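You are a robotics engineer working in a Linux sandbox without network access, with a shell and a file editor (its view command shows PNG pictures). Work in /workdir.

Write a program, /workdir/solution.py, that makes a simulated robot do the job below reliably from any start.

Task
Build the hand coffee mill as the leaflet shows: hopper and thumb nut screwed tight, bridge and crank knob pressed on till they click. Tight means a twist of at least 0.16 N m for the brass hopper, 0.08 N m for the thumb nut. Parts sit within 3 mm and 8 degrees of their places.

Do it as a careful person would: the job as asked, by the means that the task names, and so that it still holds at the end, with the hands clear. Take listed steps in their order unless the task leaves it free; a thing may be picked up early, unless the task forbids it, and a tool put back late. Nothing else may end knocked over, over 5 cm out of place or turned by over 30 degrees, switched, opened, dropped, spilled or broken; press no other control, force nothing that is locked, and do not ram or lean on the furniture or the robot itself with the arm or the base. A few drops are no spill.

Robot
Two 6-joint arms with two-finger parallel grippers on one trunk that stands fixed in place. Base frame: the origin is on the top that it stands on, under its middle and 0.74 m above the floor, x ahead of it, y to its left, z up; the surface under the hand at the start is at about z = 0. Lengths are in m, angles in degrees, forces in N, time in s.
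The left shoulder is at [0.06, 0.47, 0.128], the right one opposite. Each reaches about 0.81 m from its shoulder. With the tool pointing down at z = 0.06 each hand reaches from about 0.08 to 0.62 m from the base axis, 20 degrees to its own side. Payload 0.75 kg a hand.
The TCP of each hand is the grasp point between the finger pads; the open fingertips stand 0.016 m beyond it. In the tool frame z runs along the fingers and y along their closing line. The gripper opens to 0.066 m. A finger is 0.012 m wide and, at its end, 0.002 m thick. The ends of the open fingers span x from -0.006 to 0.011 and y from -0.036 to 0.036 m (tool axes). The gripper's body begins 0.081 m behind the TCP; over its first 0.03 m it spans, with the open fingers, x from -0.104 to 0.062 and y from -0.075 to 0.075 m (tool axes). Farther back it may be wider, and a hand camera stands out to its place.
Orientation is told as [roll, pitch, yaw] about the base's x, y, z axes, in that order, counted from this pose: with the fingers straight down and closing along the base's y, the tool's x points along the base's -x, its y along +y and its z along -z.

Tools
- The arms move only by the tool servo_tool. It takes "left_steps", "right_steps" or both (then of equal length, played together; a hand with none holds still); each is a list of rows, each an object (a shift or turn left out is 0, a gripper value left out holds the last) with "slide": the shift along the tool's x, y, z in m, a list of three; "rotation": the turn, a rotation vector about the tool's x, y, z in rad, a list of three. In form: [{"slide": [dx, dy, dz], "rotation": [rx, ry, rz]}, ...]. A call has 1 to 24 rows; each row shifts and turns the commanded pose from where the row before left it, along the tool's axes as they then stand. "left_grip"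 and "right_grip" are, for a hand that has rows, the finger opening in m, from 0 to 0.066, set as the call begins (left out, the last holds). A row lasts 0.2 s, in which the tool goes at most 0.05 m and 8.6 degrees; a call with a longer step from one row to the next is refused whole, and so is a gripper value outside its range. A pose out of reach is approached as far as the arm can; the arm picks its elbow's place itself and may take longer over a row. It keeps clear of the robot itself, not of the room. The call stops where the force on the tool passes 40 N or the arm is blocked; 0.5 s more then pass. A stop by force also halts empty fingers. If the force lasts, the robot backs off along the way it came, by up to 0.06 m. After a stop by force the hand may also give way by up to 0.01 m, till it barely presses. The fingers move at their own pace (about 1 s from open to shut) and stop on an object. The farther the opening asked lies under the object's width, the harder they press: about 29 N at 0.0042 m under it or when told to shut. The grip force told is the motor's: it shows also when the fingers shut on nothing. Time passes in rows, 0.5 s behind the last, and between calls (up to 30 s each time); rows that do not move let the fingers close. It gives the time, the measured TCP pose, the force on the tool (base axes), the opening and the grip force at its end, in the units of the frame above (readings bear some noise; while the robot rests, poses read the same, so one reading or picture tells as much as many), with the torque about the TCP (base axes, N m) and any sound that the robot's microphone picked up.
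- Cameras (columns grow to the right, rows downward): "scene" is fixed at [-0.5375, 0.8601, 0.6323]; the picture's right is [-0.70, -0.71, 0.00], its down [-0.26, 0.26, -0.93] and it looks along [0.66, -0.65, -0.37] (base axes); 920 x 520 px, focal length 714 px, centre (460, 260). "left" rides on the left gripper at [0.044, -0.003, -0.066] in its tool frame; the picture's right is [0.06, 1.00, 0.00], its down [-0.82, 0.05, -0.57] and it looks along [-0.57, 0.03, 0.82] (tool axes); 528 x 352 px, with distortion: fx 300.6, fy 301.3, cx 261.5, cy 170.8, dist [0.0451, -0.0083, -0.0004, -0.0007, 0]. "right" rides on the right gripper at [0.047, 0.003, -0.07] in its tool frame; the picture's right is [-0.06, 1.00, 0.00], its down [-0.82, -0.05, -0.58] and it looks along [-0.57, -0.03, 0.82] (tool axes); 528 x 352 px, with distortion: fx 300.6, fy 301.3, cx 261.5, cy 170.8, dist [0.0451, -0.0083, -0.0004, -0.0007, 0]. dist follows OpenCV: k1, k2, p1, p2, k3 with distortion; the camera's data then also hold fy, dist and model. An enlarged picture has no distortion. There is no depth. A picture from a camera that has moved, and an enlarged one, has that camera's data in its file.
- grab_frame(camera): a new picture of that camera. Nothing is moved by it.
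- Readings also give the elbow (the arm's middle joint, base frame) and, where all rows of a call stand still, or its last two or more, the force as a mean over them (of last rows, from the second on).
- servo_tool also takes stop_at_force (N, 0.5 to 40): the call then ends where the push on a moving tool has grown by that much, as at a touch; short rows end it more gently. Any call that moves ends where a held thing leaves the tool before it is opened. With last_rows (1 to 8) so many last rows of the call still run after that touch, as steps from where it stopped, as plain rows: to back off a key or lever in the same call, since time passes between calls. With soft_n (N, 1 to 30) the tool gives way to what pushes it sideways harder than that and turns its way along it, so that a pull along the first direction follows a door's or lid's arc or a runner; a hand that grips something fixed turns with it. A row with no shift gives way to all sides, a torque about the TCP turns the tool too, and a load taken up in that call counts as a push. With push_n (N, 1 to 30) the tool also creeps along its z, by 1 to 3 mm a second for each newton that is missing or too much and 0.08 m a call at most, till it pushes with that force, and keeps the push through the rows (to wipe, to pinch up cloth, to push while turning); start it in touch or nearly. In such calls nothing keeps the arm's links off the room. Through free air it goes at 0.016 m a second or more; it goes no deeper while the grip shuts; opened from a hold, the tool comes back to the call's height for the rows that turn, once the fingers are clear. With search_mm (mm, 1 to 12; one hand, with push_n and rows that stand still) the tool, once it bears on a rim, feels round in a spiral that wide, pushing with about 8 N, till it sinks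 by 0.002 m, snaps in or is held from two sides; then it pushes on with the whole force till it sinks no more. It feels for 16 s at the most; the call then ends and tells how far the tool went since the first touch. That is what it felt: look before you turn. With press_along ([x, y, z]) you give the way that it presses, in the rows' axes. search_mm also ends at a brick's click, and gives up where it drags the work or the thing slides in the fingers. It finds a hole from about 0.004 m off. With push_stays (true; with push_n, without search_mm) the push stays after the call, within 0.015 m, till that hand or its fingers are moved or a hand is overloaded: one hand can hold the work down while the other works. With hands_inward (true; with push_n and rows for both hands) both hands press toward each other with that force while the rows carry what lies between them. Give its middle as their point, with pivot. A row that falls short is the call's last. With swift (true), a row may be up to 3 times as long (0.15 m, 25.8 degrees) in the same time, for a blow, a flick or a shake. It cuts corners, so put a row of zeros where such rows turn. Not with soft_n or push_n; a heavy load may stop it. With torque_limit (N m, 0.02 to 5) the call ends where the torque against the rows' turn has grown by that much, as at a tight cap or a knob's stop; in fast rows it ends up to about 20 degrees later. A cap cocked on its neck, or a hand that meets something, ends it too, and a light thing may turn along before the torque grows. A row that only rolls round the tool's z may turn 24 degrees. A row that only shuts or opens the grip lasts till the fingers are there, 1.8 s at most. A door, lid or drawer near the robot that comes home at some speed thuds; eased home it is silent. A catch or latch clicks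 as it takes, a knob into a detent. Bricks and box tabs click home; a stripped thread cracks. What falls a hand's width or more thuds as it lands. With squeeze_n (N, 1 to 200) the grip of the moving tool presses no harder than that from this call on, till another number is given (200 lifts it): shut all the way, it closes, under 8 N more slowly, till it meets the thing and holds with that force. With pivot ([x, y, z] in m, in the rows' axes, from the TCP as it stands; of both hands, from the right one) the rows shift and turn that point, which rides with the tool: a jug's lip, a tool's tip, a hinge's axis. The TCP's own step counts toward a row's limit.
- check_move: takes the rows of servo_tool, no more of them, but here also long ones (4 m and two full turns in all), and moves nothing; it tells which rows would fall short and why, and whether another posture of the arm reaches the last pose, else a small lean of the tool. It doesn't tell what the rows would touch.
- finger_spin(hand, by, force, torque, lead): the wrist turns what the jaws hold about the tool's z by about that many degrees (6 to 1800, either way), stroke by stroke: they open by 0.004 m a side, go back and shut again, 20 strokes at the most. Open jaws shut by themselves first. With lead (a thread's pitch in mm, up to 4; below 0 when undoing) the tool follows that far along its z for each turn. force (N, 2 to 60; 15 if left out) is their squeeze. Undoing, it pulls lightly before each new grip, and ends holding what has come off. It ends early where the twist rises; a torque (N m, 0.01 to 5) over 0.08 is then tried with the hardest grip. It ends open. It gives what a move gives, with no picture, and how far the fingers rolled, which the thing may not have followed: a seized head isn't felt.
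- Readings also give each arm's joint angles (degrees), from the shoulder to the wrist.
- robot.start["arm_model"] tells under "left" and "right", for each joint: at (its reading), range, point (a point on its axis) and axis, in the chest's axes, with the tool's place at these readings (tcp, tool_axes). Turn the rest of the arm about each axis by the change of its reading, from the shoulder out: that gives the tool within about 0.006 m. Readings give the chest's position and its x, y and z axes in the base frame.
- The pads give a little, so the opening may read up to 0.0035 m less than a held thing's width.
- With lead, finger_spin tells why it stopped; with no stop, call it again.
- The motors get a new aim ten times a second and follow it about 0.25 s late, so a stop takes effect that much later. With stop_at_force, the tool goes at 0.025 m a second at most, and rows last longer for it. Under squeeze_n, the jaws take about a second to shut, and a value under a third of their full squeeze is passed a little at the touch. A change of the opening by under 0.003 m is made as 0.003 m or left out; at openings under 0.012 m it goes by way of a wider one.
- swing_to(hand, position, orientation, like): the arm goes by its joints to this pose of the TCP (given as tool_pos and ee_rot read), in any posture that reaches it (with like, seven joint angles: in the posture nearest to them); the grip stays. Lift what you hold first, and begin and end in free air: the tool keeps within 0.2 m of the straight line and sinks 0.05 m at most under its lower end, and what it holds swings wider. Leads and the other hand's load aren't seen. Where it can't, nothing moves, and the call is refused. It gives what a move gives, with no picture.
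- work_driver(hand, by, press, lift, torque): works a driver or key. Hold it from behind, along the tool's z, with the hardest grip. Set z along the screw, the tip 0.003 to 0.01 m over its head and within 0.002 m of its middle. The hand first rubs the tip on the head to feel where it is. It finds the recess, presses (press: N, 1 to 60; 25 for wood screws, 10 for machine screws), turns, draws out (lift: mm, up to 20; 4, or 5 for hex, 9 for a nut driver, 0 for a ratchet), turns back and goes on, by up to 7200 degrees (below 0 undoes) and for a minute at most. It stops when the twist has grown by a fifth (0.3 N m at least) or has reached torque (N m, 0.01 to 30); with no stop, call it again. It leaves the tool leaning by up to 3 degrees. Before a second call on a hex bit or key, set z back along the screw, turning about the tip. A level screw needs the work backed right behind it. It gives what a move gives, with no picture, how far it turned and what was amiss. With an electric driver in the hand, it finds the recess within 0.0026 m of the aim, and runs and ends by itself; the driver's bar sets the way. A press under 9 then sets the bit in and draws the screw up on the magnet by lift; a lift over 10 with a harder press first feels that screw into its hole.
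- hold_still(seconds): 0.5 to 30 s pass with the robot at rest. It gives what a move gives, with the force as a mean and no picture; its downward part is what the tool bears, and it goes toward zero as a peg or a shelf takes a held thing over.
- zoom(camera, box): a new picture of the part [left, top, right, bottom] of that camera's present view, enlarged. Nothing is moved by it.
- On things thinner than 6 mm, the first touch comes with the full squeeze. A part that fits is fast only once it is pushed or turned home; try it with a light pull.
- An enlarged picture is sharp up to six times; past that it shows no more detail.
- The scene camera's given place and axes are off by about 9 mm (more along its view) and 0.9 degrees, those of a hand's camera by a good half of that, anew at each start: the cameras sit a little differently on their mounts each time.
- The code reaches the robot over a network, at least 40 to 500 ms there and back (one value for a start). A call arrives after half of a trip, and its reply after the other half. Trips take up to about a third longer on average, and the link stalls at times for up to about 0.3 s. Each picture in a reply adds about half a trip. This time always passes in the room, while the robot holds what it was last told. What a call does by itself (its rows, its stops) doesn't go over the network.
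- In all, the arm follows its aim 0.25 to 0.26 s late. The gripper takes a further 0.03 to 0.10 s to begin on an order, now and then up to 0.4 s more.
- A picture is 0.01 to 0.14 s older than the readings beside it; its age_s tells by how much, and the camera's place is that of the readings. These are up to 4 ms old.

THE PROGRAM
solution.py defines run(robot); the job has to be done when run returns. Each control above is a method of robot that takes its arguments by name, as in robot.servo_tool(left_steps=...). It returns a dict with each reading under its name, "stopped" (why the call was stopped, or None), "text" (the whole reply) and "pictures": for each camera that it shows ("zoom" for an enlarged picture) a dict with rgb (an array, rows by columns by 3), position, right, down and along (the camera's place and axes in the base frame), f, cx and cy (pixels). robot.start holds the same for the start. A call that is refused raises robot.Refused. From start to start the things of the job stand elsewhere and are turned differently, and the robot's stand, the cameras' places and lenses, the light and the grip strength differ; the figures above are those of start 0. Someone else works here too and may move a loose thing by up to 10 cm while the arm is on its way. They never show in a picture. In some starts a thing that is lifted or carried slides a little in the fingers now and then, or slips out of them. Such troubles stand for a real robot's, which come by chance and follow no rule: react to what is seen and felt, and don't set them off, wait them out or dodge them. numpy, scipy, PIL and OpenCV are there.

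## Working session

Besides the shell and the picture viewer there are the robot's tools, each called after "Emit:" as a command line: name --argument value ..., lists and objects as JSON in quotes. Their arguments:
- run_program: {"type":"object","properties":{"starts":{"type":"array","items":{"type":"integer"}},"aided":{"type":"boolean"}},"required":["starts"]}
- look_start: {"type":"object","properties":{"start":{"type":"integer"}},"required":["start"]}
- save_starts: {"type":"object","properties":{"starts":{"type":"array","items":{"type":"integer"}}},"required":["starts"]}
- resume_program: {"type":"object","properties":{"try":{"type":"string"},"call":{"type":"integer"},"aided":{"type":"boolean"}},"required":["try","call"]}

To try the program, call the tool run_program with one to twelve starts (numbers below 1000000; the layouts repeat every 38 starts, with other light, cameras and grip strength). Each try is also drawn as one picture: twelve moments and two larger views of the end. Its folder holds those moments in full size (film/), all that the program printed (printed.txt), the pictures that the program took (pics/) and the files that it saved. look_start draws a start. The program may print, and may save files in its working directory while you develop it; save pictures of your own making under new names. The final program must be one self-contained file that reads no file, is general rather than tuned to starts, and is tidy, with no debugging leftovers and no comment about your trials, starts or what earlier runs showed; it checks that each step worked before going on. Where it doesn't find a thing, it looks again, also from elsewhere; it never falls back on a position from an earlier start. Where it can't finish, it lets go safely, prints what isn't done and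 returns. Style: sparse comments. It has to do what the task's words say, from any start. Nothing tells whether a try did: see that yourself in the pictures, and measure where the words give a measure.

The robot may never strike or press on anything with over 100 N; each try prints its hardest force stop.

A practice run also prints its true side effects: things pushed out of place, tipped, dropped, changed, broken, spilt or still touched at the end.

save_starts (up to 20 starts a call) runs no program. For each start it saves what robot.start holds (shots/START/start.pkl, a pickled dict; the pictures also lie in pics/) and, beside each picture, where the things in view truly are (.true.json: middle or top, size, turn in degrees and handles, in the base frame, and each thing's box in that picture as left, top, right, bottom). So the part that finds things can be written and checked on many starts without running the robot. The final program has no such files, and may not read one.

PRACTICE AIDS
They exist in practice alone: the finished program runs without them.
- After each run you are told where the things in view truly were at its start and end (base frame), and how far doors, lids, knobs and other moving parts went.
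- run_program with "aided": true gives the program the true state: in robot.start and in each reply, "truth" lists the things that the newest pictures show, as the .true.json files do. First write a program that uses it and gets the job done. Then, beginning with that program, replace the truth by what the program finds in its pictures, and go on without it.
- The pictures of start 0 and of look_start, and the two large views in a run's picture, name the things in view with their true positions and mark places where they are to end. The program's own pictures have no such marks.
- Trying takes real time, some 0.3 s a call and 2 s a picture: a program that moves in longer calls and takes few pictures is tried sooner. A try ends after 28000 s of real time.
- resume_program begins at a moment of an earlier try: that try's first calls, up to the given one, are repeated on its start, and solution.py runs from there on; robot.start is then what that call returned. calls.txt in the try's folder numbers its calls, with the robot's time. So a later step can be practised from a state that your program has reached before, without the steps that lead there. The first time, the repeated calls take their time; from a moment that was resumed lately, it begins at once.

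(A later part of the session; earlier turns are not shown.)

```bash
cd /workdir && cat src/p8_hands.py
```

```text
# ---------------------------------------------------------------- taking and putting down

PAD = np.array([3.5, 0, 13]) * MM
UPRIGHT = (0, 8, -8, 16, -16)
STEEP = UPRIGHT + (25, -25, 35, -35, 45, -45, 55, -55, 70, -70, 90, -90, 110, -110, 135, -135)
ALL_ROUND = np.arange(0, 360, 20) * DEG


def grip_pose(grip, way, lean):
    """The tool's pose on a part; the more it leans, the higher the pads sit, to keep the fingertips up."""
    x, y, _, tips, top, _ = grip
    height = min(tips + 3 * np.cos(lean) + 5.5 * abs(np.sin(lean)), top - 1.5)
    return pose(np.array([x, y, height]) * MM, hand_turn(way, lean)) @ pose(-PAD)


def strain(arm, *postures):
    """How awkward postures are; without end if one is out of reach."""
    room = min(arm.room(q) for q in postures) / DEG
    return np.inf if room <= 0 else abs(postures[0][5]) / DEG / 40 + abs(postures[0][3]) / DEG / 20 + max(13 - room, 0) / 2


class Grip:
    def __init__(self, cost, over, opening, width, T):
        self.cost, self.over, self.opening, self.width, self.T = cost, over, opening, width, T


class Handler(Bench):
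    def plan_grip(self, arm, thing, leans, usable, failed=()):
        """The best free grip on a part, or None. `usable` gives the cost of going on with it from the part's pose in the hand."""
        kind, space, itself = thing.kind, self.space(arm, [thing]), Space(thing.solids)
        best, later = Grip(np.inf, *[None] * 4), {}
        for lean, (rank, grip) in product(leans, enumerate(kind.grips)):
            for way in range(0, 360, 15) if grip[5] is None else [grip[5]]:
                G = grip_pose(grip, way * DEG, lean * DEG)
                cost = min(abs(lean), 45 + abs(lean) / 10) + 2 * rank + 15 * sum(norm(gap_to(G, old)[3:]) < 0.4 for old in failed)
                key = (lean, rank, 0 if kind.round else way)
                if cost + later.get(key, 0) >= best.cost or (thing.T @ G)[2, 2] > -0.5:
                    continue
                on = arm.solve(thing.T @ G)
                back = np.clip(kind.height - grip[3] * MM, 0.008, 0.035) + 0.012
                over = arm.solve(thing.T @ G @ pose(-back * EZ), on) if arm.room(on) > 0 else None
                cost += strain(arm, on, over)
                if cost + later.get(key, 0) >= best.cost:
                    continue
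                for spare, short in product((12, 7), (0, 2)):
                    opening = min((grip[2] + spare) * MM, OPEN)
                    balls = [arm_balls(arm, on + share * (over - on), opening) for share in (short * MM / back, 0.5, 1)]
                    if space.clearance(np.vstack(balls)) > 0.6 * MM and itself.clearance(balls[0][balls[0][:, 3] > 0]) > 2 * MM:
                        aside = space.clearance(np.vstack([balls[0] + np.r_[4 * MM * level(a), 0] for a in np.arange(4) * np.pi / 2]))
                        cost += 12 - spare + 4 * short + 3 * max(-aside / MM, 0)
                        if cost < best.cost and key not in later:
                            later[key] = usable(arm, inv(G))
                        if cost + later.get(key, 0) < best.cost:
                            best = Grip(cost + later[key], over, opening, grip[2] * MM, G @ pose(-short * MM * EZ))
                        break
        say('grip', kind.name, best.cost, best.over is not None and (np.arccos(-best.T[2, 2]) / DEG, best.opening, best.over / DEG))  #D
        return best if best.over is not None else None

    def plan_put(self, arm, held, target, rise, ahead=0.0, turns=ALL_ROUND, without=()):
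        """The cost and the best turn about the target's axis in which the arm can lower a part onto it."""
        space, options = self.space(arm, without), []
        for turn in turns:
            tool = target @ pose(turn=EZ * turn) @ inv(held)
            low = arm.solve(tool) if tool[2, 2] < -0.5 else None
            if arm.room(low) > 0:
                high = [arm.solve(shifted(tool, rise * EZ - out * tool[:3, 0] * (1, 1, 0)), low) for out in (0, ahead)]
                options.append((strain(arm, low, *high), turn, low, high[0]))
        for cost, turn, *postures in sorted(options, key=lambda option: option[0]):
            if cost < np.inf and min(space.clearance(arm_balls(arm, q)) for q in postures) > -MM:
                return cost, turn
        return np.inf, None

    def close_on(self, arm, thing, grip):
        """Shuts the fingers on a part after a last look. False if it isn't there, or isn't between them."""
        self.go(arm, grip.over, grip.opening)
        kind, loose_tilt = thing.kind, 0.5 if tilt_of(thing.T) < 0.1 * DEG else 4
        view = arm.look(thing.middle, kind.size + 0.024)
        prior = stiffness((8 * MM, 8 * MM, 3 * MM), np.array([loose_tilt, loose_tilt, 4]) * DEG)
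        fit = match(view, kind.shape, thing.T, prior, 0.01, self.shapes([thing]), depths=(1,))
        note(kind.name, view, fit, thing.T)  #D
        if fit.score < 0.38:
            return False
        goal = fit.T @ grip.T
        arm.settle(goal @ pose(EZ * (inv(goal) @ arm.tool())[2, 3]), 0.8 * MM, 3)
        arm.move(goal, 0.05)
        arm.settle(goal, 0.7 * MM, 3)
        say('at grip', (inv(goal) @ arm.tool())[:3, 3] / MM)  #D
        held = inv(arm.tool()) @ fit.T
        arm.grip(0)
        say('gap', arm.gap / MM)  #D
        if not -3.5 * MM < arm.gap - grip.width < 1.5 * MM:
            arm.grip(grip.opening)
            arm.move(goal @ pose(-0.03 * EZ), 0.05)
            return False
        arm.held = Thing(kind, shifted(held, -EY * (held @ grip.T)[1, 3]))
        return True

    def take(self, arm, thing, grip, failed):
        failed.append(grip.T)
        if not self.close_on(arm, thing, grip):
            return False
        self.loose.remove(thing)
        self.rise(arm, 0.04 if thing.kind is SPINDLE else 0.02)
        self.see_held(arm)
        return True

    def rise(self, arm, by):
        """Lifts the hand straight up; over the mill, till it is above the spindle."""
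        tool = arm.tool()
        lowest = arm_balls(arm, arm.q, held=arm.held)[:, 2].min()
        if self.case and norm((tool[:3, 3] - self.case.middle)[:2]) < 0.045:
            by = max(by, (0.198 if any(part.kind is SPINDLE for part in self.built) else 0.1) - lowest)
        arm.move(shifted(tool, by * EZ), 0.06, learn=False)

    def see_held(self, arm):
        """Measures how the part sits in the fingers, where it may have slid or swung."""
        held = arm.held
        view = arm.look(apply(arm.tool(), held.middle), held.kind.size + 0.016)
        view.blockers.pop()
        axes = np.kron(np.eye(2), view.tool[:3, :3])
        prior = axes @ stiffness((4 * MM, 1 * MM, 4 * MM), (2 * DEG, 8 * DEG, 3 * DEG)) @ axes.T
        fits = []
        for swing in (0, 12, -12, 25, -25):
            start = view.tool @ pose(PAD, EY * swing * DEG) @ pose(-PAD) @ held.T
            fits.append(match(view, held.kind.shape, start, prior, 0.008 if swing else 0.004, depths=(1,)))
            if fits[0].score > 0.6:
                break
        fit = max(fits, key=lambda fit: fit.score * min(fit.count, 60))
        note(held.kind.name, view, fit, view.tool @ held.T, 'held')  #D
        if fit.score < 0.33:
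            raise Trouble('the %s does not sit well in the fingers' % held.kind.name)
        held.T = inv(view.tool) @ fit.T

    def let_go(self, arm, more=0.009):
        arm.relax()
        arm.grip(arm.gap + more)
        arm.held = None

    def free_spots(self, kind, without):
        """Flat, roomy places in easy reach of the arm that builds with this part."""
        arm = self.arm_for(kind)
        places = np.array([(x, y * arm.sign, 0.012) for x in np.arange(0.06, 0.5, 0.015) for y in np.arange(0.11, 0.4, 0.015)])
        outside, reach = self.off_boards(places), np.hypot(*(places - arm.shoulder)[:, :2].T)
        room = np.minimum(Space(self.clutter(without)).distances(places) - kind.size / 2, 0.07)
        worth = room - 0.3 * abs(reach - 0.36) - (abs(outside) < kind.size / 2 + 0.008)
        places[:, 2], chosen = 0.009 * (outside < 0), []
        for place in places[np.argsort(-worth)]:
            if len(chosen) < 4 and all(norm(place - other) > 0.06 for other in chosen):
                chosen.append(place)
        return chosen

    def plan_lay(self, arm, kind, held, without=()):
        """The cost and the pose of putting a part down: upright if the hand can, else on its side."""
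        for quarter, place in product((0, 1, -1), self.free_spots(kind, without)):
            stance = pose(turn=unit(held[1, :3] * (1, 1, 0)) * quarter * np.pi / 2) @ pose(-kind.middle)
            stance[2, 3] -= apply(stance, kind.shape.corners)[:, 2].min()
            cost, turn = self.plan_put(arm, held @ inv(stance), pose(place), 0.025, without=without)
            if turn is not None:
                return cost + 80 * abs(quarter), pose(place, EZ * turn) @ stance
        return np.inf, None

    def lay_down(self, arm):
        held = arm.held
        target = self.plan_lay(arm, held.kind, held.T)[1]
        if target is None:
            raise Trouble('there is no place to put the %s down' % held.kind.name)
        self.go(arm, arm.solve(shifted(target @ inv(held.T), 0.025 * EZ)))
        arm.move(shifted(target @ inv(held.T), -1.5 * MM * EZ), 0.03, learn=False)
        self.let_go(arm)
        self.loose.insert(0, Thing(held.kind, target))
        arm.move(shifted(arm.tool() @ pose(-0.03 * EZ), 0.01 * EZ), 0.05, learn=False)

    def rearrange(self, thing, failed):
        """Puts a part that lies badly at a free place, and stands it up."""
        for arm in sorted(self.arms, key=lambda arm: norm(thing.middle - arm.shoulder)):
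            self.park(self.other(arm))
            grip = self.plan_grip(arm, thing, STEEP, lambda arm, held: self.plan_lay(arm, thing.kind, held, [thing])[0], failed)
            if grip:
                if self.take(arm, thing, grip, failed):
                    self.lay_down(arm)
                    failed.clear()
                return
        raise Trouble('the %s cannot be gripped where it lies' % thing.kind.name)

    def fetch(self, kind, usable, leans=UPRIGHT):
        arm, failed = self.arm_for(kind), []
        for _ in range(8):
            thing = self.locate(kind)
            grip = self.plan_grip(arm, thing, leans, usable, failed)
            if grip is None:
                self.rearrange(thing, failed)
            elif self.take(arm, thing, grip, failed):
                return arm
        raise Trouble('the %s could not be taken' % kind.name)

    def back_off(self, arm):
        """After trouble: frees the hand, and puts down what it holds."""
        held, arm.busy = arm.held, False
        if held and (held.kind is CASE or arm.gap < 4 * MM):
            arm.held = None
            if held.kind is not CASE:
                below = apply(arm.tool(), held.middle) * (1, 1, 0)
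                self.loose.insert(0, Thing(held.kind, pose(below - held.kind.middle * (1, 1, 0))))
        if arm.parked:
            return
        if not arm.held:
            arm.grip(arm.gap + 0.012)
        if arm.tool()[2, 2] > -0.5:
            arm.move(arm.tool() @ pose(-0.045 * EZ), 0.05, learn=False)
        elif self.space(arm).clearance(arm_balls(arm, arm.q, held=arm.held)) < 0.012:
            self.rise(arm, 0.025)
        if arm.held:
            self.lay_down(arm)
```

```bash
cd /workdir && cat src/p9_mill.py
```

```text
# ---------------------------------------------------------------- building the mill

SITE = pose((0.195, 0, 0), EZ * 90 * DEG)
TOP = 0.1885
PIN = 0.078
NUDGES = [(x * MM, y * MM, 0) for x, y in ((0, 0), (0, 0), (1.3, 0), (-1.3, 0), (0, 1.3), (0, -1.3), (0, 0))]
TWISTS = [(0, 0, a * DEG) for a in (0, 20, -20, 10, -10, 30, -30)]


def flattened(T):
    return pose(T[:3, 3] * (1, 1, 0), EZ * heading(T[:3, 0]))


class Mill(Handler):
    def part(self, kind):
        return next((part for part in self.built if part.kind is kind), None)

    def axis(self, z):
        """A pose on the mill's axis; high up it follows the spindle, which leans a little."""
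        spindle = self.part(SPINDLE)
        aside = spindle.T[:2, 2] * np.interp(z, (0.15, 0.172, TOP), (0, 0.092, TOP - 0.08)) if spindle else (0, 0)
        return self.case.T @ pose((*aside, z))

    def upright_at(self, arm, z, x=0.0):
        """The hand, facing as it does, with its fingertips at a height on the axis."""
        return pose(self.axis(z)[:3, 3] + TIP * EZ, hand_turn(heading(-arm.tool()[:3, 0]))) @ pose(-x * EX)

    def tips_height(self, arm):
        return apply(inv(self.case.T) @ arm.tool(), (0.004, 0, TIP))[2]

    # ------------------------------------------------------------ looking at the mill

    def see_mill(self, arm):
        """Corrects the mill's pose for this posture of the arm; if it has been moved, finds it again."""
        firm = [(part.kind.shape, part.T) for part in self.built if part.kind not in (SPINDLE, CRANK, NUT, KNOB)]
        view = arm.look(self.axis(0.06)[:3, 3], 0.19)
        prior = stiffness((4 * MM, 4 * MM, 1.5 * MM), (0.3 * DEG, 0.3 * DEG, 3 * DEG))
        fit = match(view, Group([(CASE.shape, np.eye(4))] + firm), flattened(self.case.T), prior, 0.008)
        note('mill', view, fit, self.case.T)  #D
        if fit.score < 0.3:
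            self.seek_case(arm)
            raise Trouble('the mill was not where it had been')
        self.case.T = fit.T

    def see_part(self, arm, part, starts, prior, reach, middle, size):
        view = arm.look(apply(self.case.T @ part.T, middle), size)
        others = [(thing.kind.shape, thing.T) for thing, own in zip(self.mill(), [None] + self.built) if own is not part]
        fit = max((match(view, part.kind.shape, self.case.T @ part.T @ start, prior, reach, others) for start in starts),
                  key=lambda fit: fit.score * min(fit.count, 40))
        note(part.kind.name, view, fit, self.case.T @ part.T, 'built')  #D
        return fit.score * (fit.count > 15), inv(self.case.T) @ fit.T

    def see_spindle(self, arm):
        spindle = self.part(SPINDLE)
        prior = stiffness((3 * MM, 3 * MM, 0.5 * MM), (1.5 * DEG, 1.5 * DEG, DEG))
        score, T = self.see_part(arm, spindle, [np.eye(4)], prior, 0.006, (0, 0, 0.115), 0.06)
        if score > 0.3:
            turn = rot(turn_between(EZ, apply(T, SPINDLE.height * EZ) - 0.08 * EZ))
            spindle.T = pose(0.08 * EZ, turn) @ pose(-0.0205 * EZ)

    def see_crank(self, arm, spread=8):
        crank = self.part(CRANK)
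        starts = [pose(turn=EZ * a * DEG) for a in range(-spread, spread + 1, 4 if spread < 10 else 6)]
        prior = stiffness((1.5 * MM, 1.5 * MM, MM), (3 * DEG, 3 * DEG, 10 * DEG))
        score, T = self.see_part(arm, crank, starts, prior, 0.003, (0.04, 0, 0.008), 0.13 + 0.001 * spread)
        if score > 0.35:
            crank.T = T
        return score > 0.35

    def view_crank(self, arm):
        for turn, lean, spread in ((0, 15, 36), (35, 10, 60), (-35, 10, 180)):
            self.visit(arm, apply(self.case.T, (0.025, 0, 0.17)), 0.18, turn, lean)
            self.see_mill(arm)
            if self.see_crank(arm, spread):
                return
        raise Trouble('the crank is not to be seen on the mill')

    def looks_seated(self, arm, part):
        self.visit(arm, self.axis(part.T[2, 3] + part.kind.height / 2)[:3, 3], 0.19, 0, 8)
        self.see_mill(arm)
        score, T = self.see_part(arm, part, [np.eye(4), pose(0.005 * EZ)], stiffness(3 * MM, 3 * DEG), 0.004, part.kind.middle,
                                 part.kind.size + 0.02)
        return score > 0.35 and norm(apply(T, part.kind.middle) - part.middle) < 2.5 * MM and tilt_of(T) < 6 * DEG

    # ------------------------------------------------------------ the case and the drawer

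    def place_case(self):
        """Brings the case, which is too heavy to lift, to where both hands reach over it."""
        for _ in range(5):
            off = gap_to(self.case.T, SITE)
            if norm(off[:2]) < 0.016 and abs(off[5]) < 7 * DEG:
                return
            for thing in [thing for thing in self.loose if 0.08 < thing.middle[0] < 0.5 and abs(thing.middle[1]) < 0.095]:
                self.loose.insert(0, self.loose.pop(self.loose.index(thing)))
                self.rearrange(self.locate(thing.kind), [])
            arm = self.slide_case()
            views = ((0, 5, 0.22), (60, 0, 0.22), (-60, 0, 0.22), (-105, 12, 0.24))
            sights = [self.sight_case(arm, *view) for arm in (arm, self.other(arm)) for view in views]
            if not self.built:
                self.face_front(sights)
        raise Trouble('the case will not go to its place')

    def case_path(self):
        """Straight to where there is room to turn, round there, and straight to the site."""
        here = flattened(self.case.T)
        space = Space(self.clutter([self.case]) + [board.solids[0] for board in self.boards])
        rim = np.vstack([Shape().loop(oblong(half, half, z), 10).points for half, z in ((62, 5), (56, 30), (56, 60))] + [CASE.shape.corners[:8]])

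        def path(x, y):
            stops = [here, pose((x, y, 0), here[:3, :3]), pose((x, y, 0), SITE[:3, :3]), SITE]
            return [nudged(a, gap_to(a, b) * share) for a, b in zip(stops, stops[1:]) for share in np.linspace(0, 1, 7)[1:]]

        def worth(place):
            room = [space.distances(apply(T, rim)).min() for T in path(*place)]
            length = norm(here[:2, 3] - place) + norm(SITE[:2, 3] - place)
            return min(*room, 0.015) + np.minimum(room, 0.025).mean() - 0.03 * length - 0.1 * max(place[0] - 0.33, 0)

        return path(*max(product(np.arange(0.195, 0.42, 0.035), np.arange(-0.06, 0.05, 0.012)), key=worth))

    def slide_case(self):
        arm = min(self.arms, key=lambda arm: norm(self.case.middle - arm.shoulder))
        self.sight_case(arm)
        path = self.case_path()
        for legs in (path, path[:6]):
            def usable(arm, held):
                postures = [arm.solve(self.case.T @ inv(held))]
                for T in legs:
                    postures.append(arm.solve(T @ inv(held), postures[-1]) if arm.room(postures[-1]) > 0 else None)
                return strain(arm, *postures) + max(abs(q[5]) / DEG / 20 for q in postures if q is not None)

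            grip = self.plan_grip(arm, self.case, UPRIGHT + (25,), usable)
            if grip:
                break
        if grip and self.close_on(arm, self.case, grip):
            held = arm.held.T
            for T in legs[5::6] + legs[-1:] * 2:
                off = gap_to(flattened(arm.tool() @ held), T)
                say('slide', off / U)  #D
                if norm(off[:2]) > 5 * MM or abs(off[5]) > 2 * DEG:
                    goal = shifted(T, EZ * (arm.tool() @ held)[2, 3]) @ inv(held)
                    arm.move(goal, 0.06, force=5 * EZ + 2 * unit(off[:3]) * min(norm(off[:3]) / 0.015, 1))
                    self.case.T = flattened(arm.tool() @ held)
            self.let_go(arm, OPEN)
            self.rise(arm, 0.04)
            self.calibration.new_stand(self.case.T)
        return arm

    def drawer_at(self, out, up=0.0, aside=0.0, yaw=0.0):
        return self.case.T @ pose(np.array([aside, 38 - out, 14 + up]) * MM, EZ * yaw * DEG) @ pose(-0.045 * EY)

    def slide_drawer(self):
        """One rear corner goes in first; then the drawer is moved over against that side and straightened."""
        def usable(arm, held):
            return self.plan_put(arm, held, self.drawer_at(108, 3), 0.07, turns=[0])[0] + 20 * (held[0, 1] > 0)

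        def move(*where):
            arm.move(self.drawer_at(*where) @ inv(arm.held.T), 0.03, learn=False)
            say('drawer', where, gap_to(self.drawer_at(*where), arm.tool() @ arm.held.T) / U)  #D

        arm = self.fetch(DRAWER, usable)
        self.go(arm, arm.solve(self.drawer_at(115, 85) @ inv(arm.held.T)))
        self.see_mill(arm)
        self.go(arm, arm.solve(self.drawer_at(112, 12) @ inv(arm.held.T)))
        for _ in range(4):
            self.see_held(arm)
            arm.settle(self.drawer_at(107, 3, -4, 8) @ inv(arm.held.T), MM, 2)
            self.see_mill(arm)
            self.see_held(arm)
            arm.settle(self.drawer_at(106, 2.5, -4, 8) @ inv(arm.held.T))
            for where in ((100, 2, -4, 8), (97, 0, -4, 8), (88.5, 0, -4, 8), (88.5, 0, 1.5, 8), (86.5, 0, 1.5, 3), (80, 0, 1, 0), (68,)):
                move(*where)
            if (inv(self.drawer_at(0)) @ arm.tool() @ arm.held.T)[1, 3] > -0.079:
                break
            move(110, 3)
        else:
            raise Trouble('the drawer does not go into its opening')
        move(46)
        self.let_go(arm, OPEN)
        self.built.append(Thing(DRAWER, pose((0, -0.053, 0.014))))
        self.rise(arm, 0.05)

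    def push_drawer(self):
        arm, drawer = self.left, self.part(DRAWER)

        def finger(out, z=0.024):
            return self.case.T @ pose((0, -0.0815 - out, z + TIP), hand_turn(90 * DEG))

        self.go(arm, arm.solve(finger(0.07, 0.08)), 0)
        self.see_mill(arm)
        arm.move(finger(0.07), 0.06)
        arm.settle(finger(0.065), MM, 2)
        arm.move(finger(0), 0.04, learn=False)
        inward = self.case.T[:3, 1]
        for force in (2, 5, 10, 16, 24):
            arm.move(finger(-0.002), 0.03, force=inward * force)
            out = (finger(0) - arm.tool())[:3, 3] @ inward
            say('drawer out', force, out / MM)  #D
            if out < MM:
                break
        arm.move(finger(out + 0.02), 0.05, learn=False)
        self.rise(arm, 0.07)
        drawer.T = pose((0, -0.0065, 0.014))
        self.visit(arm, apply(self.case.T, (0, -0.05, 0.035)), 0.2, -105, 12)
        self.see_mill(arm)
        starts = [pose(-EY * out) for out in (0, 0.004, 0.01, 0.02)]
        score, T = self.see_part(arm, drawer, starts, stiffness((MM, 5 * MM, MM), DEG), 0.003, (0, -0.055, 0.02), 0.09)
        if score > 0.4 and T[1, 3] < -0.009:
            drawer.T = T
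            raise Trouble('the drawer is not shut')

    # ------------------------------------------------------------ the parts on the axis

    def lower(self, kind, gates, bottom, target=None, look=None, leans=UPRIGHT, turns=ALL_ROUND):
        """Fetches a part and lowers it through the heights at which it has to find a hole or a shaft."""
        target = target or self.axis
        on_spindle = self.part(SPINDLE) is not None
        start = max(gates[0][0], TOP if on_spindle else 0.092) + 0.012
        ahead = 0.9 * kind.radius + 0.002 if gates[0][0] >= TOP else 0.0

        def plan(arm, held):
            return self.plan_put(arm, held, target(bottom), start - bottom, ahead, turns, [self.case])

        def hand(z, x=0.0, y=0.0, twist=0.0):
            return target(z) @ pose((x, y, 0), EZ * (turn + twist)) @ inv(arm.held.T)

        def height():
            return (inv(target(0)) @ arm.tool() @ arm.held.T)[2, 3]

        def stand_off():
            return shifted(hand(start), -ahead * hand(start)[:3, 0] * (1, 1, 0))

        def look_again(high):
            self.see_mill(arm)
            self.see_held(arm)
            if high and ahead:
                (look or self.see_spindle)(arm)

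        arm = self.fetch(kind, lambda arm, held: plan(arm, held)[0], leans)
        if look:
            self.view_crank(arm)
        turn = plan(arm, arm.held.T)[1]
        if turn is None:
            raise Trouble('the %s is held askew' % kind.name)
        self.go(arm, arm.solve(stand_off()))
        look_again(True)
        arm.move(hand(start - 0.005), 0.04)
        for gate, tries in gates:
            for count, nudge in enumerate(tries):
                if count and not any(nudge):
                    arm.move(hand(start if gate >= TOP else gate + 0.006), 0.04, learn=False)
                    if gate >= TOP:
                        arm.move(stand_off(), 0.04)
                    look_again(gate >= TOP)
                elif count:
                    arm.move(hand(gate + 0.004, *tries[count - 1]), 0.04, learn=False)
                free = gate == gates[0][0]
                arm.move(hand(gate + 0.003, *nudge), 0.04, learn=free)
                if free:
                    arm.settle(hand(gate + 0.003, *nudge))
                say('over', gate, gap_to(hand(gate), arm.tool()) / U)  #D
                arm.move(hand(gate - 0.006, *nudge), 0.03, learn=False)
                say('gate', gate, count, (height() - gate) / MM)  #D
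                if height() < gate - (1.6 if tries is NUDGES else 3.5) * MM:
                    break
            else:
                if gate - bottom > 0.005:
                    raise Trouble('the %s does not go on' % kind.name)
        for z in np.linspace(gate - 0.006, bottom - MM, int((gate - bottom) / 0.025) + 2)[1:]:
            arm.move(hand(z), 0.04, learn=False)
            say('down', z, (height() - z) / MM)  #D
            if height() > z + 0.005:
                break
        return arm, hand, height

    def drive(self, arm, at, height, home, forces=(7, 14, 21, 28)):
        """Pushes down, harder whenever it sticks, till it has been pushed firmly and is home."""
        for force in forces:
            for _ in range(8):
                before = height()
                arm.move(at(before - 0.003), 0.02, force=-EZ * force)
                say('push', force, height() / MM, arm.clicked)  #D
                if before - height() < 1.2 * MM:
                    break
            if force > 20 and home():
                break

    def press(self, arm, kind, now, seat, gap, **options):
        """Presses a part that has been let go with the fingertips, and gives how far above its seat it stays."""
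        arm.move(self.upright_at(arm, now + kind.height + 0.009, 0.004), 0.05, learn=False)
        arm.move(self.upright_at(arm, now + kind.height + 0.006, 0.004), 0.05, gap)
        arm.settle(self.upright_at(arm, now + kind.height + 0.006, 0.004), 0.7 * MM, 3)
        arm.clicked = False

        def above():
            return self.tips_height(arm) - kind.height - seat

        self.drive(arm, lambda z: self.upright_at(arm, z, 0.004), lambda: self.tips_height(arm),
                   lambda: arm.clicked if kind is BRIDGE else above() < 0.8 * MM, **options)
        result = above()
        say('pressed', kind.name, result / MM)  #D
        self.rise(arm, 0.02)
        return result

    def check(self, arm, kind, seat, above):
        """Counts a part as built if it was felt or is seen at its seat; else as a loose part on the mill."""
        part = Thing(kind, pose(seat * EZ))
        self.built.append(part)
        if (above is None or abs(above) > 2 * MM) and not self.looks_seated(arm, part):
            self.built.pop()
            self.loose.insert(0, Thing(kind, self.axis(seat + max(above or 0, 0))))
            raise Trouble('the %s is not in its seat' % kind.name)

    def stack(self, kind, gates, seat, gap, drop=0.0):
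        arm, _, height = self.lower(kind, [(gate, NUDGES) for gate in gates], seat + drop)
        now = height()
        self.let_go(arm)
        self.check(arm, kind, seat, self.press(arm, kind, now, seat, gap))

    def fit_spindle(self):
        arm, hand, height = self.lower(SPINDLE, [(0.084, NUDGES)], 0.079, leans=STEEP[:11])
        self.drive(arm, hand, height, lambda: height() < 0.06)
        self.let_go(arm, 0.014)
        self.built.append(Thing(SPINDLE, pose(0.0595 * EZ)))
        self.rise(arm, 0.02)
        self.built.pop()
        self.check(arm, SPINDLE, 0.0595, None)

    def screw(self, arm, rest, home, pitch, tips, opening, limit, tight, step):
        """Turns a part clockwise stroke by stroke with the last joint, till the twist stays above `tight`."""
        way, push = -arm.sign, 2.5
        for stroke in range(int((rest - home) / pitch * 1.125) + 5):
            z = max(rest - stroke * pitch / 1.125, home) + tips
            self.let_go(arm, opening - arm.gap)
            arm.settle(self.upright_at(arm, z), 0.8 * MM, 3)
            arm.roll(-way * 160 * DEG)
            arm.settle(self.upright_at(arm, z), 0.8 * MM, 3)
            arm.grip(0)
            stopped = arm.roll(way * 160 * DEG, push, torque_limit=limit)
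            say('stroke', stroke, stopped, arm.q[5] / DEG, arm.twist, arm.gap / MM, gap_to(self.upright_at(arm, z), arm.tool())[:3] / MM)  #D
            for _ in range(int(100 / step) if stopped else 0):
                if way * arm.q[5] > 168 * DEG:
                    break
                arm.roll(arm.q[5] + way * step * DEG, push)
                say('  twist', arm.q[5] / DEG, arm.twist, arm.gap / MM)  #D
                if arm.twist > tight:
                    return
        raise Trouble('it does not come tight')

    def put_hopper(self):
        arm, _, _ = self.lower(HOPPER, [(0.09, NUDGES)], 0.086)
        self.let_go(arm, OPEN)
        self.built.append(Thing(HOPPER, pose(0.08 * EZ)))
        self.screw(arm, 0.086, 0.08, 3 * MM, 0.03, OPEN, 0.2, 0.36, 2.5)
        self.let_go(arm, OPEN)
        self.rise(arm, 0.02)
        self.built.pop()
        self.check(arm, HOPPER, 0.08, None)

    def fit_crank(self):
        arm, _, height = self.lower(CRANK, [(TOP, NUDGES), (0.178, TWISTS)], 0.169, turns=[0])
        now = height()
        self.let_go(arm)
        if now > 0.171:
            now = 0.169 + self.press(arm, SPACER, now, 0.169, 0.013)
        self.rise(arm, 0.03)
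        self.check(arm, CRANK, 0.169, now - 0.169)

    def fork(self, angle, out):
        """The left hand lying level, with a finger at each side of the crank's pin."""
        return self.case.T @ pose(level(angle) * PIN + (out, 0, 0.181), hand_turn(np.pi, 80 * DEG)) @ pose(0.003 * EX, EZ * np.pi)

    def hold_crank(self):
        arm, crank = self.left, self.part(CRANK)
        self.view_crank(arm)
        angle = heading(crank.T[:3, 0])
        self.go(arm, arm.solve(self.fork(angle, 0.047)), 0.03)
        arm.settle(self.fork(angle, 0.04), MM, 2)
        arm.move(self.fork(angle, 0.007), 0.04)
        arm.grip(0.014)
        arm.busy = True
        for share in np.linspace(1, 0, int(abs(angle) / (15 * DEG)) + 2)[1:]:
            arm.move(self.fork(angle * share, 0.007), 0.04, learn=False)
        crank.T = pose(turn=-angle * EZ) @ crank.T

    def fit_nut(self):
        """The spindle would turn along, so the left hand holds the crank meanwhile."""
        arm = self.right
        self.hold_crank()
        arm, _, _ = self.lower(NUT, [(TOP, NUDGES)], 0.184)
        self.screw(arm, 0.184, 0.1785, MM, 0.004, 0.034, 0.15, 0.19, 4)
        arm.roll(arm.q[5] + arm.sign * 14 * DEG, 1)
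        self.let_go(arm, 0.011)
        above = self.press(arm, NUT, 0.18, 0.1785, 0.008, forces=(5,))
        self.back_off(self.left)
        self.check(arm, NUT, 0.1785, above)

    def pin(self, z):
        return self.case.T @ self.part(CRANK).T @ pose((PIN, 0, z - 0.169))

    def put_knob(self):
        arm, _, _ = self.lower(KNOB, [(0.195, NUDGES)], 0.178, self.pin, self.see_crank, STEEP[:7])
        self.let_go(arm)
        self.built.append(Thing(KNOB, inv(self.case.T) @ self.pin(0.178)))
        arm.move(arm.tool() @ pose(-0.03 * EZ), 0.05, learn=False)

    def click_knob(self):
        """Pressing from above would lever the crank, so the left hand pinches knob and crank together."""
        arm, knob = self.left, self.part(KNOB)

        def pinch(out, T):
            turn = self.case.T[:3, :3] @ hand_turn(np.pi, 88 * DEG) @ rot(-EZ * 90 * DEG)
            return pose(apply(self.case.T @ T, 0.0115 * EZ), turn) @ pose((-0.003, 0, -0.006 - out))

        self.view_crank(arm)
        knob.T = inv(self.case.T) @ self.pin(0.178)
        self.go(arm, arm.solve(pinch(0.045, knob.T)), OPEN)
        score, T = self.see_part(arm, knob, [np.eye(4)], stiffness(3 * MM, 3 * DEG), 0.008, KNOB.middle, 0.07)
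        if score < 0.35:
            self.built.remove(knob)
            raise Trouble('the knob is not on its pin')
        arm.settle(pinch(0.03, T), MM, 2)
        arm.move(pinch(0, T), 0.04)
        arm.settle(pinch(0, T), 0.7 * MM, 3)
        arm.clicked = False
        arm.grip(0)
        arm.grip(None)
        say('pinch', arm.gap / MM, arm.clicked)  #D
        clicked = arm.clicked
        knob.T = pose(turn=-heading(T[:3, 3]) * EZ) @ T
        if abs(heading(T[:3, 3])) > 2 * DEG:
            arm.move(shifted(arm.tool(), self.case.T[:3, :3] @ (knob.T - T)[:3, 3]), 0.03, learn=False)
        self.let_go(arm, OPEN)
        self.back_off(arm)
        if not clicked:
            raise Trouble('the knob has not clicked')

    def fit_drawer(self):
        if not self.part(DRAWER):
            self.slide_drawer()
        self.push_drawer()

    def fit_knob(self):
        if not self.part(KNOB):
            self.put_knob()
        self.click_knob()

    def clear_hands(self):
        for arm in self.arms:
            self.park(arm)

    def steps(self):
        return [('finding the case', self.calibrate),
                ('finding the parts', self.survey),
                ('placing the case', self.place_case),
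                ('the drawer', self.fit_drawer),
                ('the lower bearing', lambda: self.stack(BEARING, [0.08], 0.076, 0.013)),
                ('the spindle', self.fit_spindle),
                ('the cone burr', lambda: self.stack(CONE, [TOP], 0.086, 0.011, 0.008)),
                ('the ring burr', lambda: self.stack(RING, [0.09], 0.08, 0.041)),
                ('the hopper', self.put_hopper),
                ('the bridge', lambda: self.stack(BRIDGE, [TOP, 0.142], 0.136, 0.05, 0.0015)),
                ('the upper bearing', lambda: self.stack(BEARING, [TOP], 0.146, 0.013, 0.004)),
                ('the lid', lambda: self.stack(LID, [TOP], 0.15, 0.02)),
                ('the spacer', lambda: self.stack(SPACER, [TOP], 0.161, 0.011)),
                ('the crank', self.fit_crank),
                ('the thumb nut', self.fit_nut),
                ('the crank knob', self.fit_knob),
                ('clearing the hands', self.clear_hands)]

    def attempt(self, step, troubles):
        """Tries a step a few times, with the hands freed in between."""
        for _ in range(4):
            try:
                step()
                return True
            except troubles as trouble:
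                print('Trouble: %s.' % trouble)
            for arm in self.arms:
                try:
                    self.back_off(arm)
                except troubles as trouble:
                    print('Trouble: %s.' % trouble)
        return False


def run(robot):
    mill, troubles = Mill(robot), (Trouble, robot.Refused)
    steps = mill.steps()
    for number, (_, step) in enumerate(steps):
        if not mill.attempt(step, troubles):
            print('Not done: %s.' % ', '.join(name for name, _ in steps[number:-1]))
            mill.attempt(mill.clear_hands, troubles)
            return
    print('The mill is built.')
```

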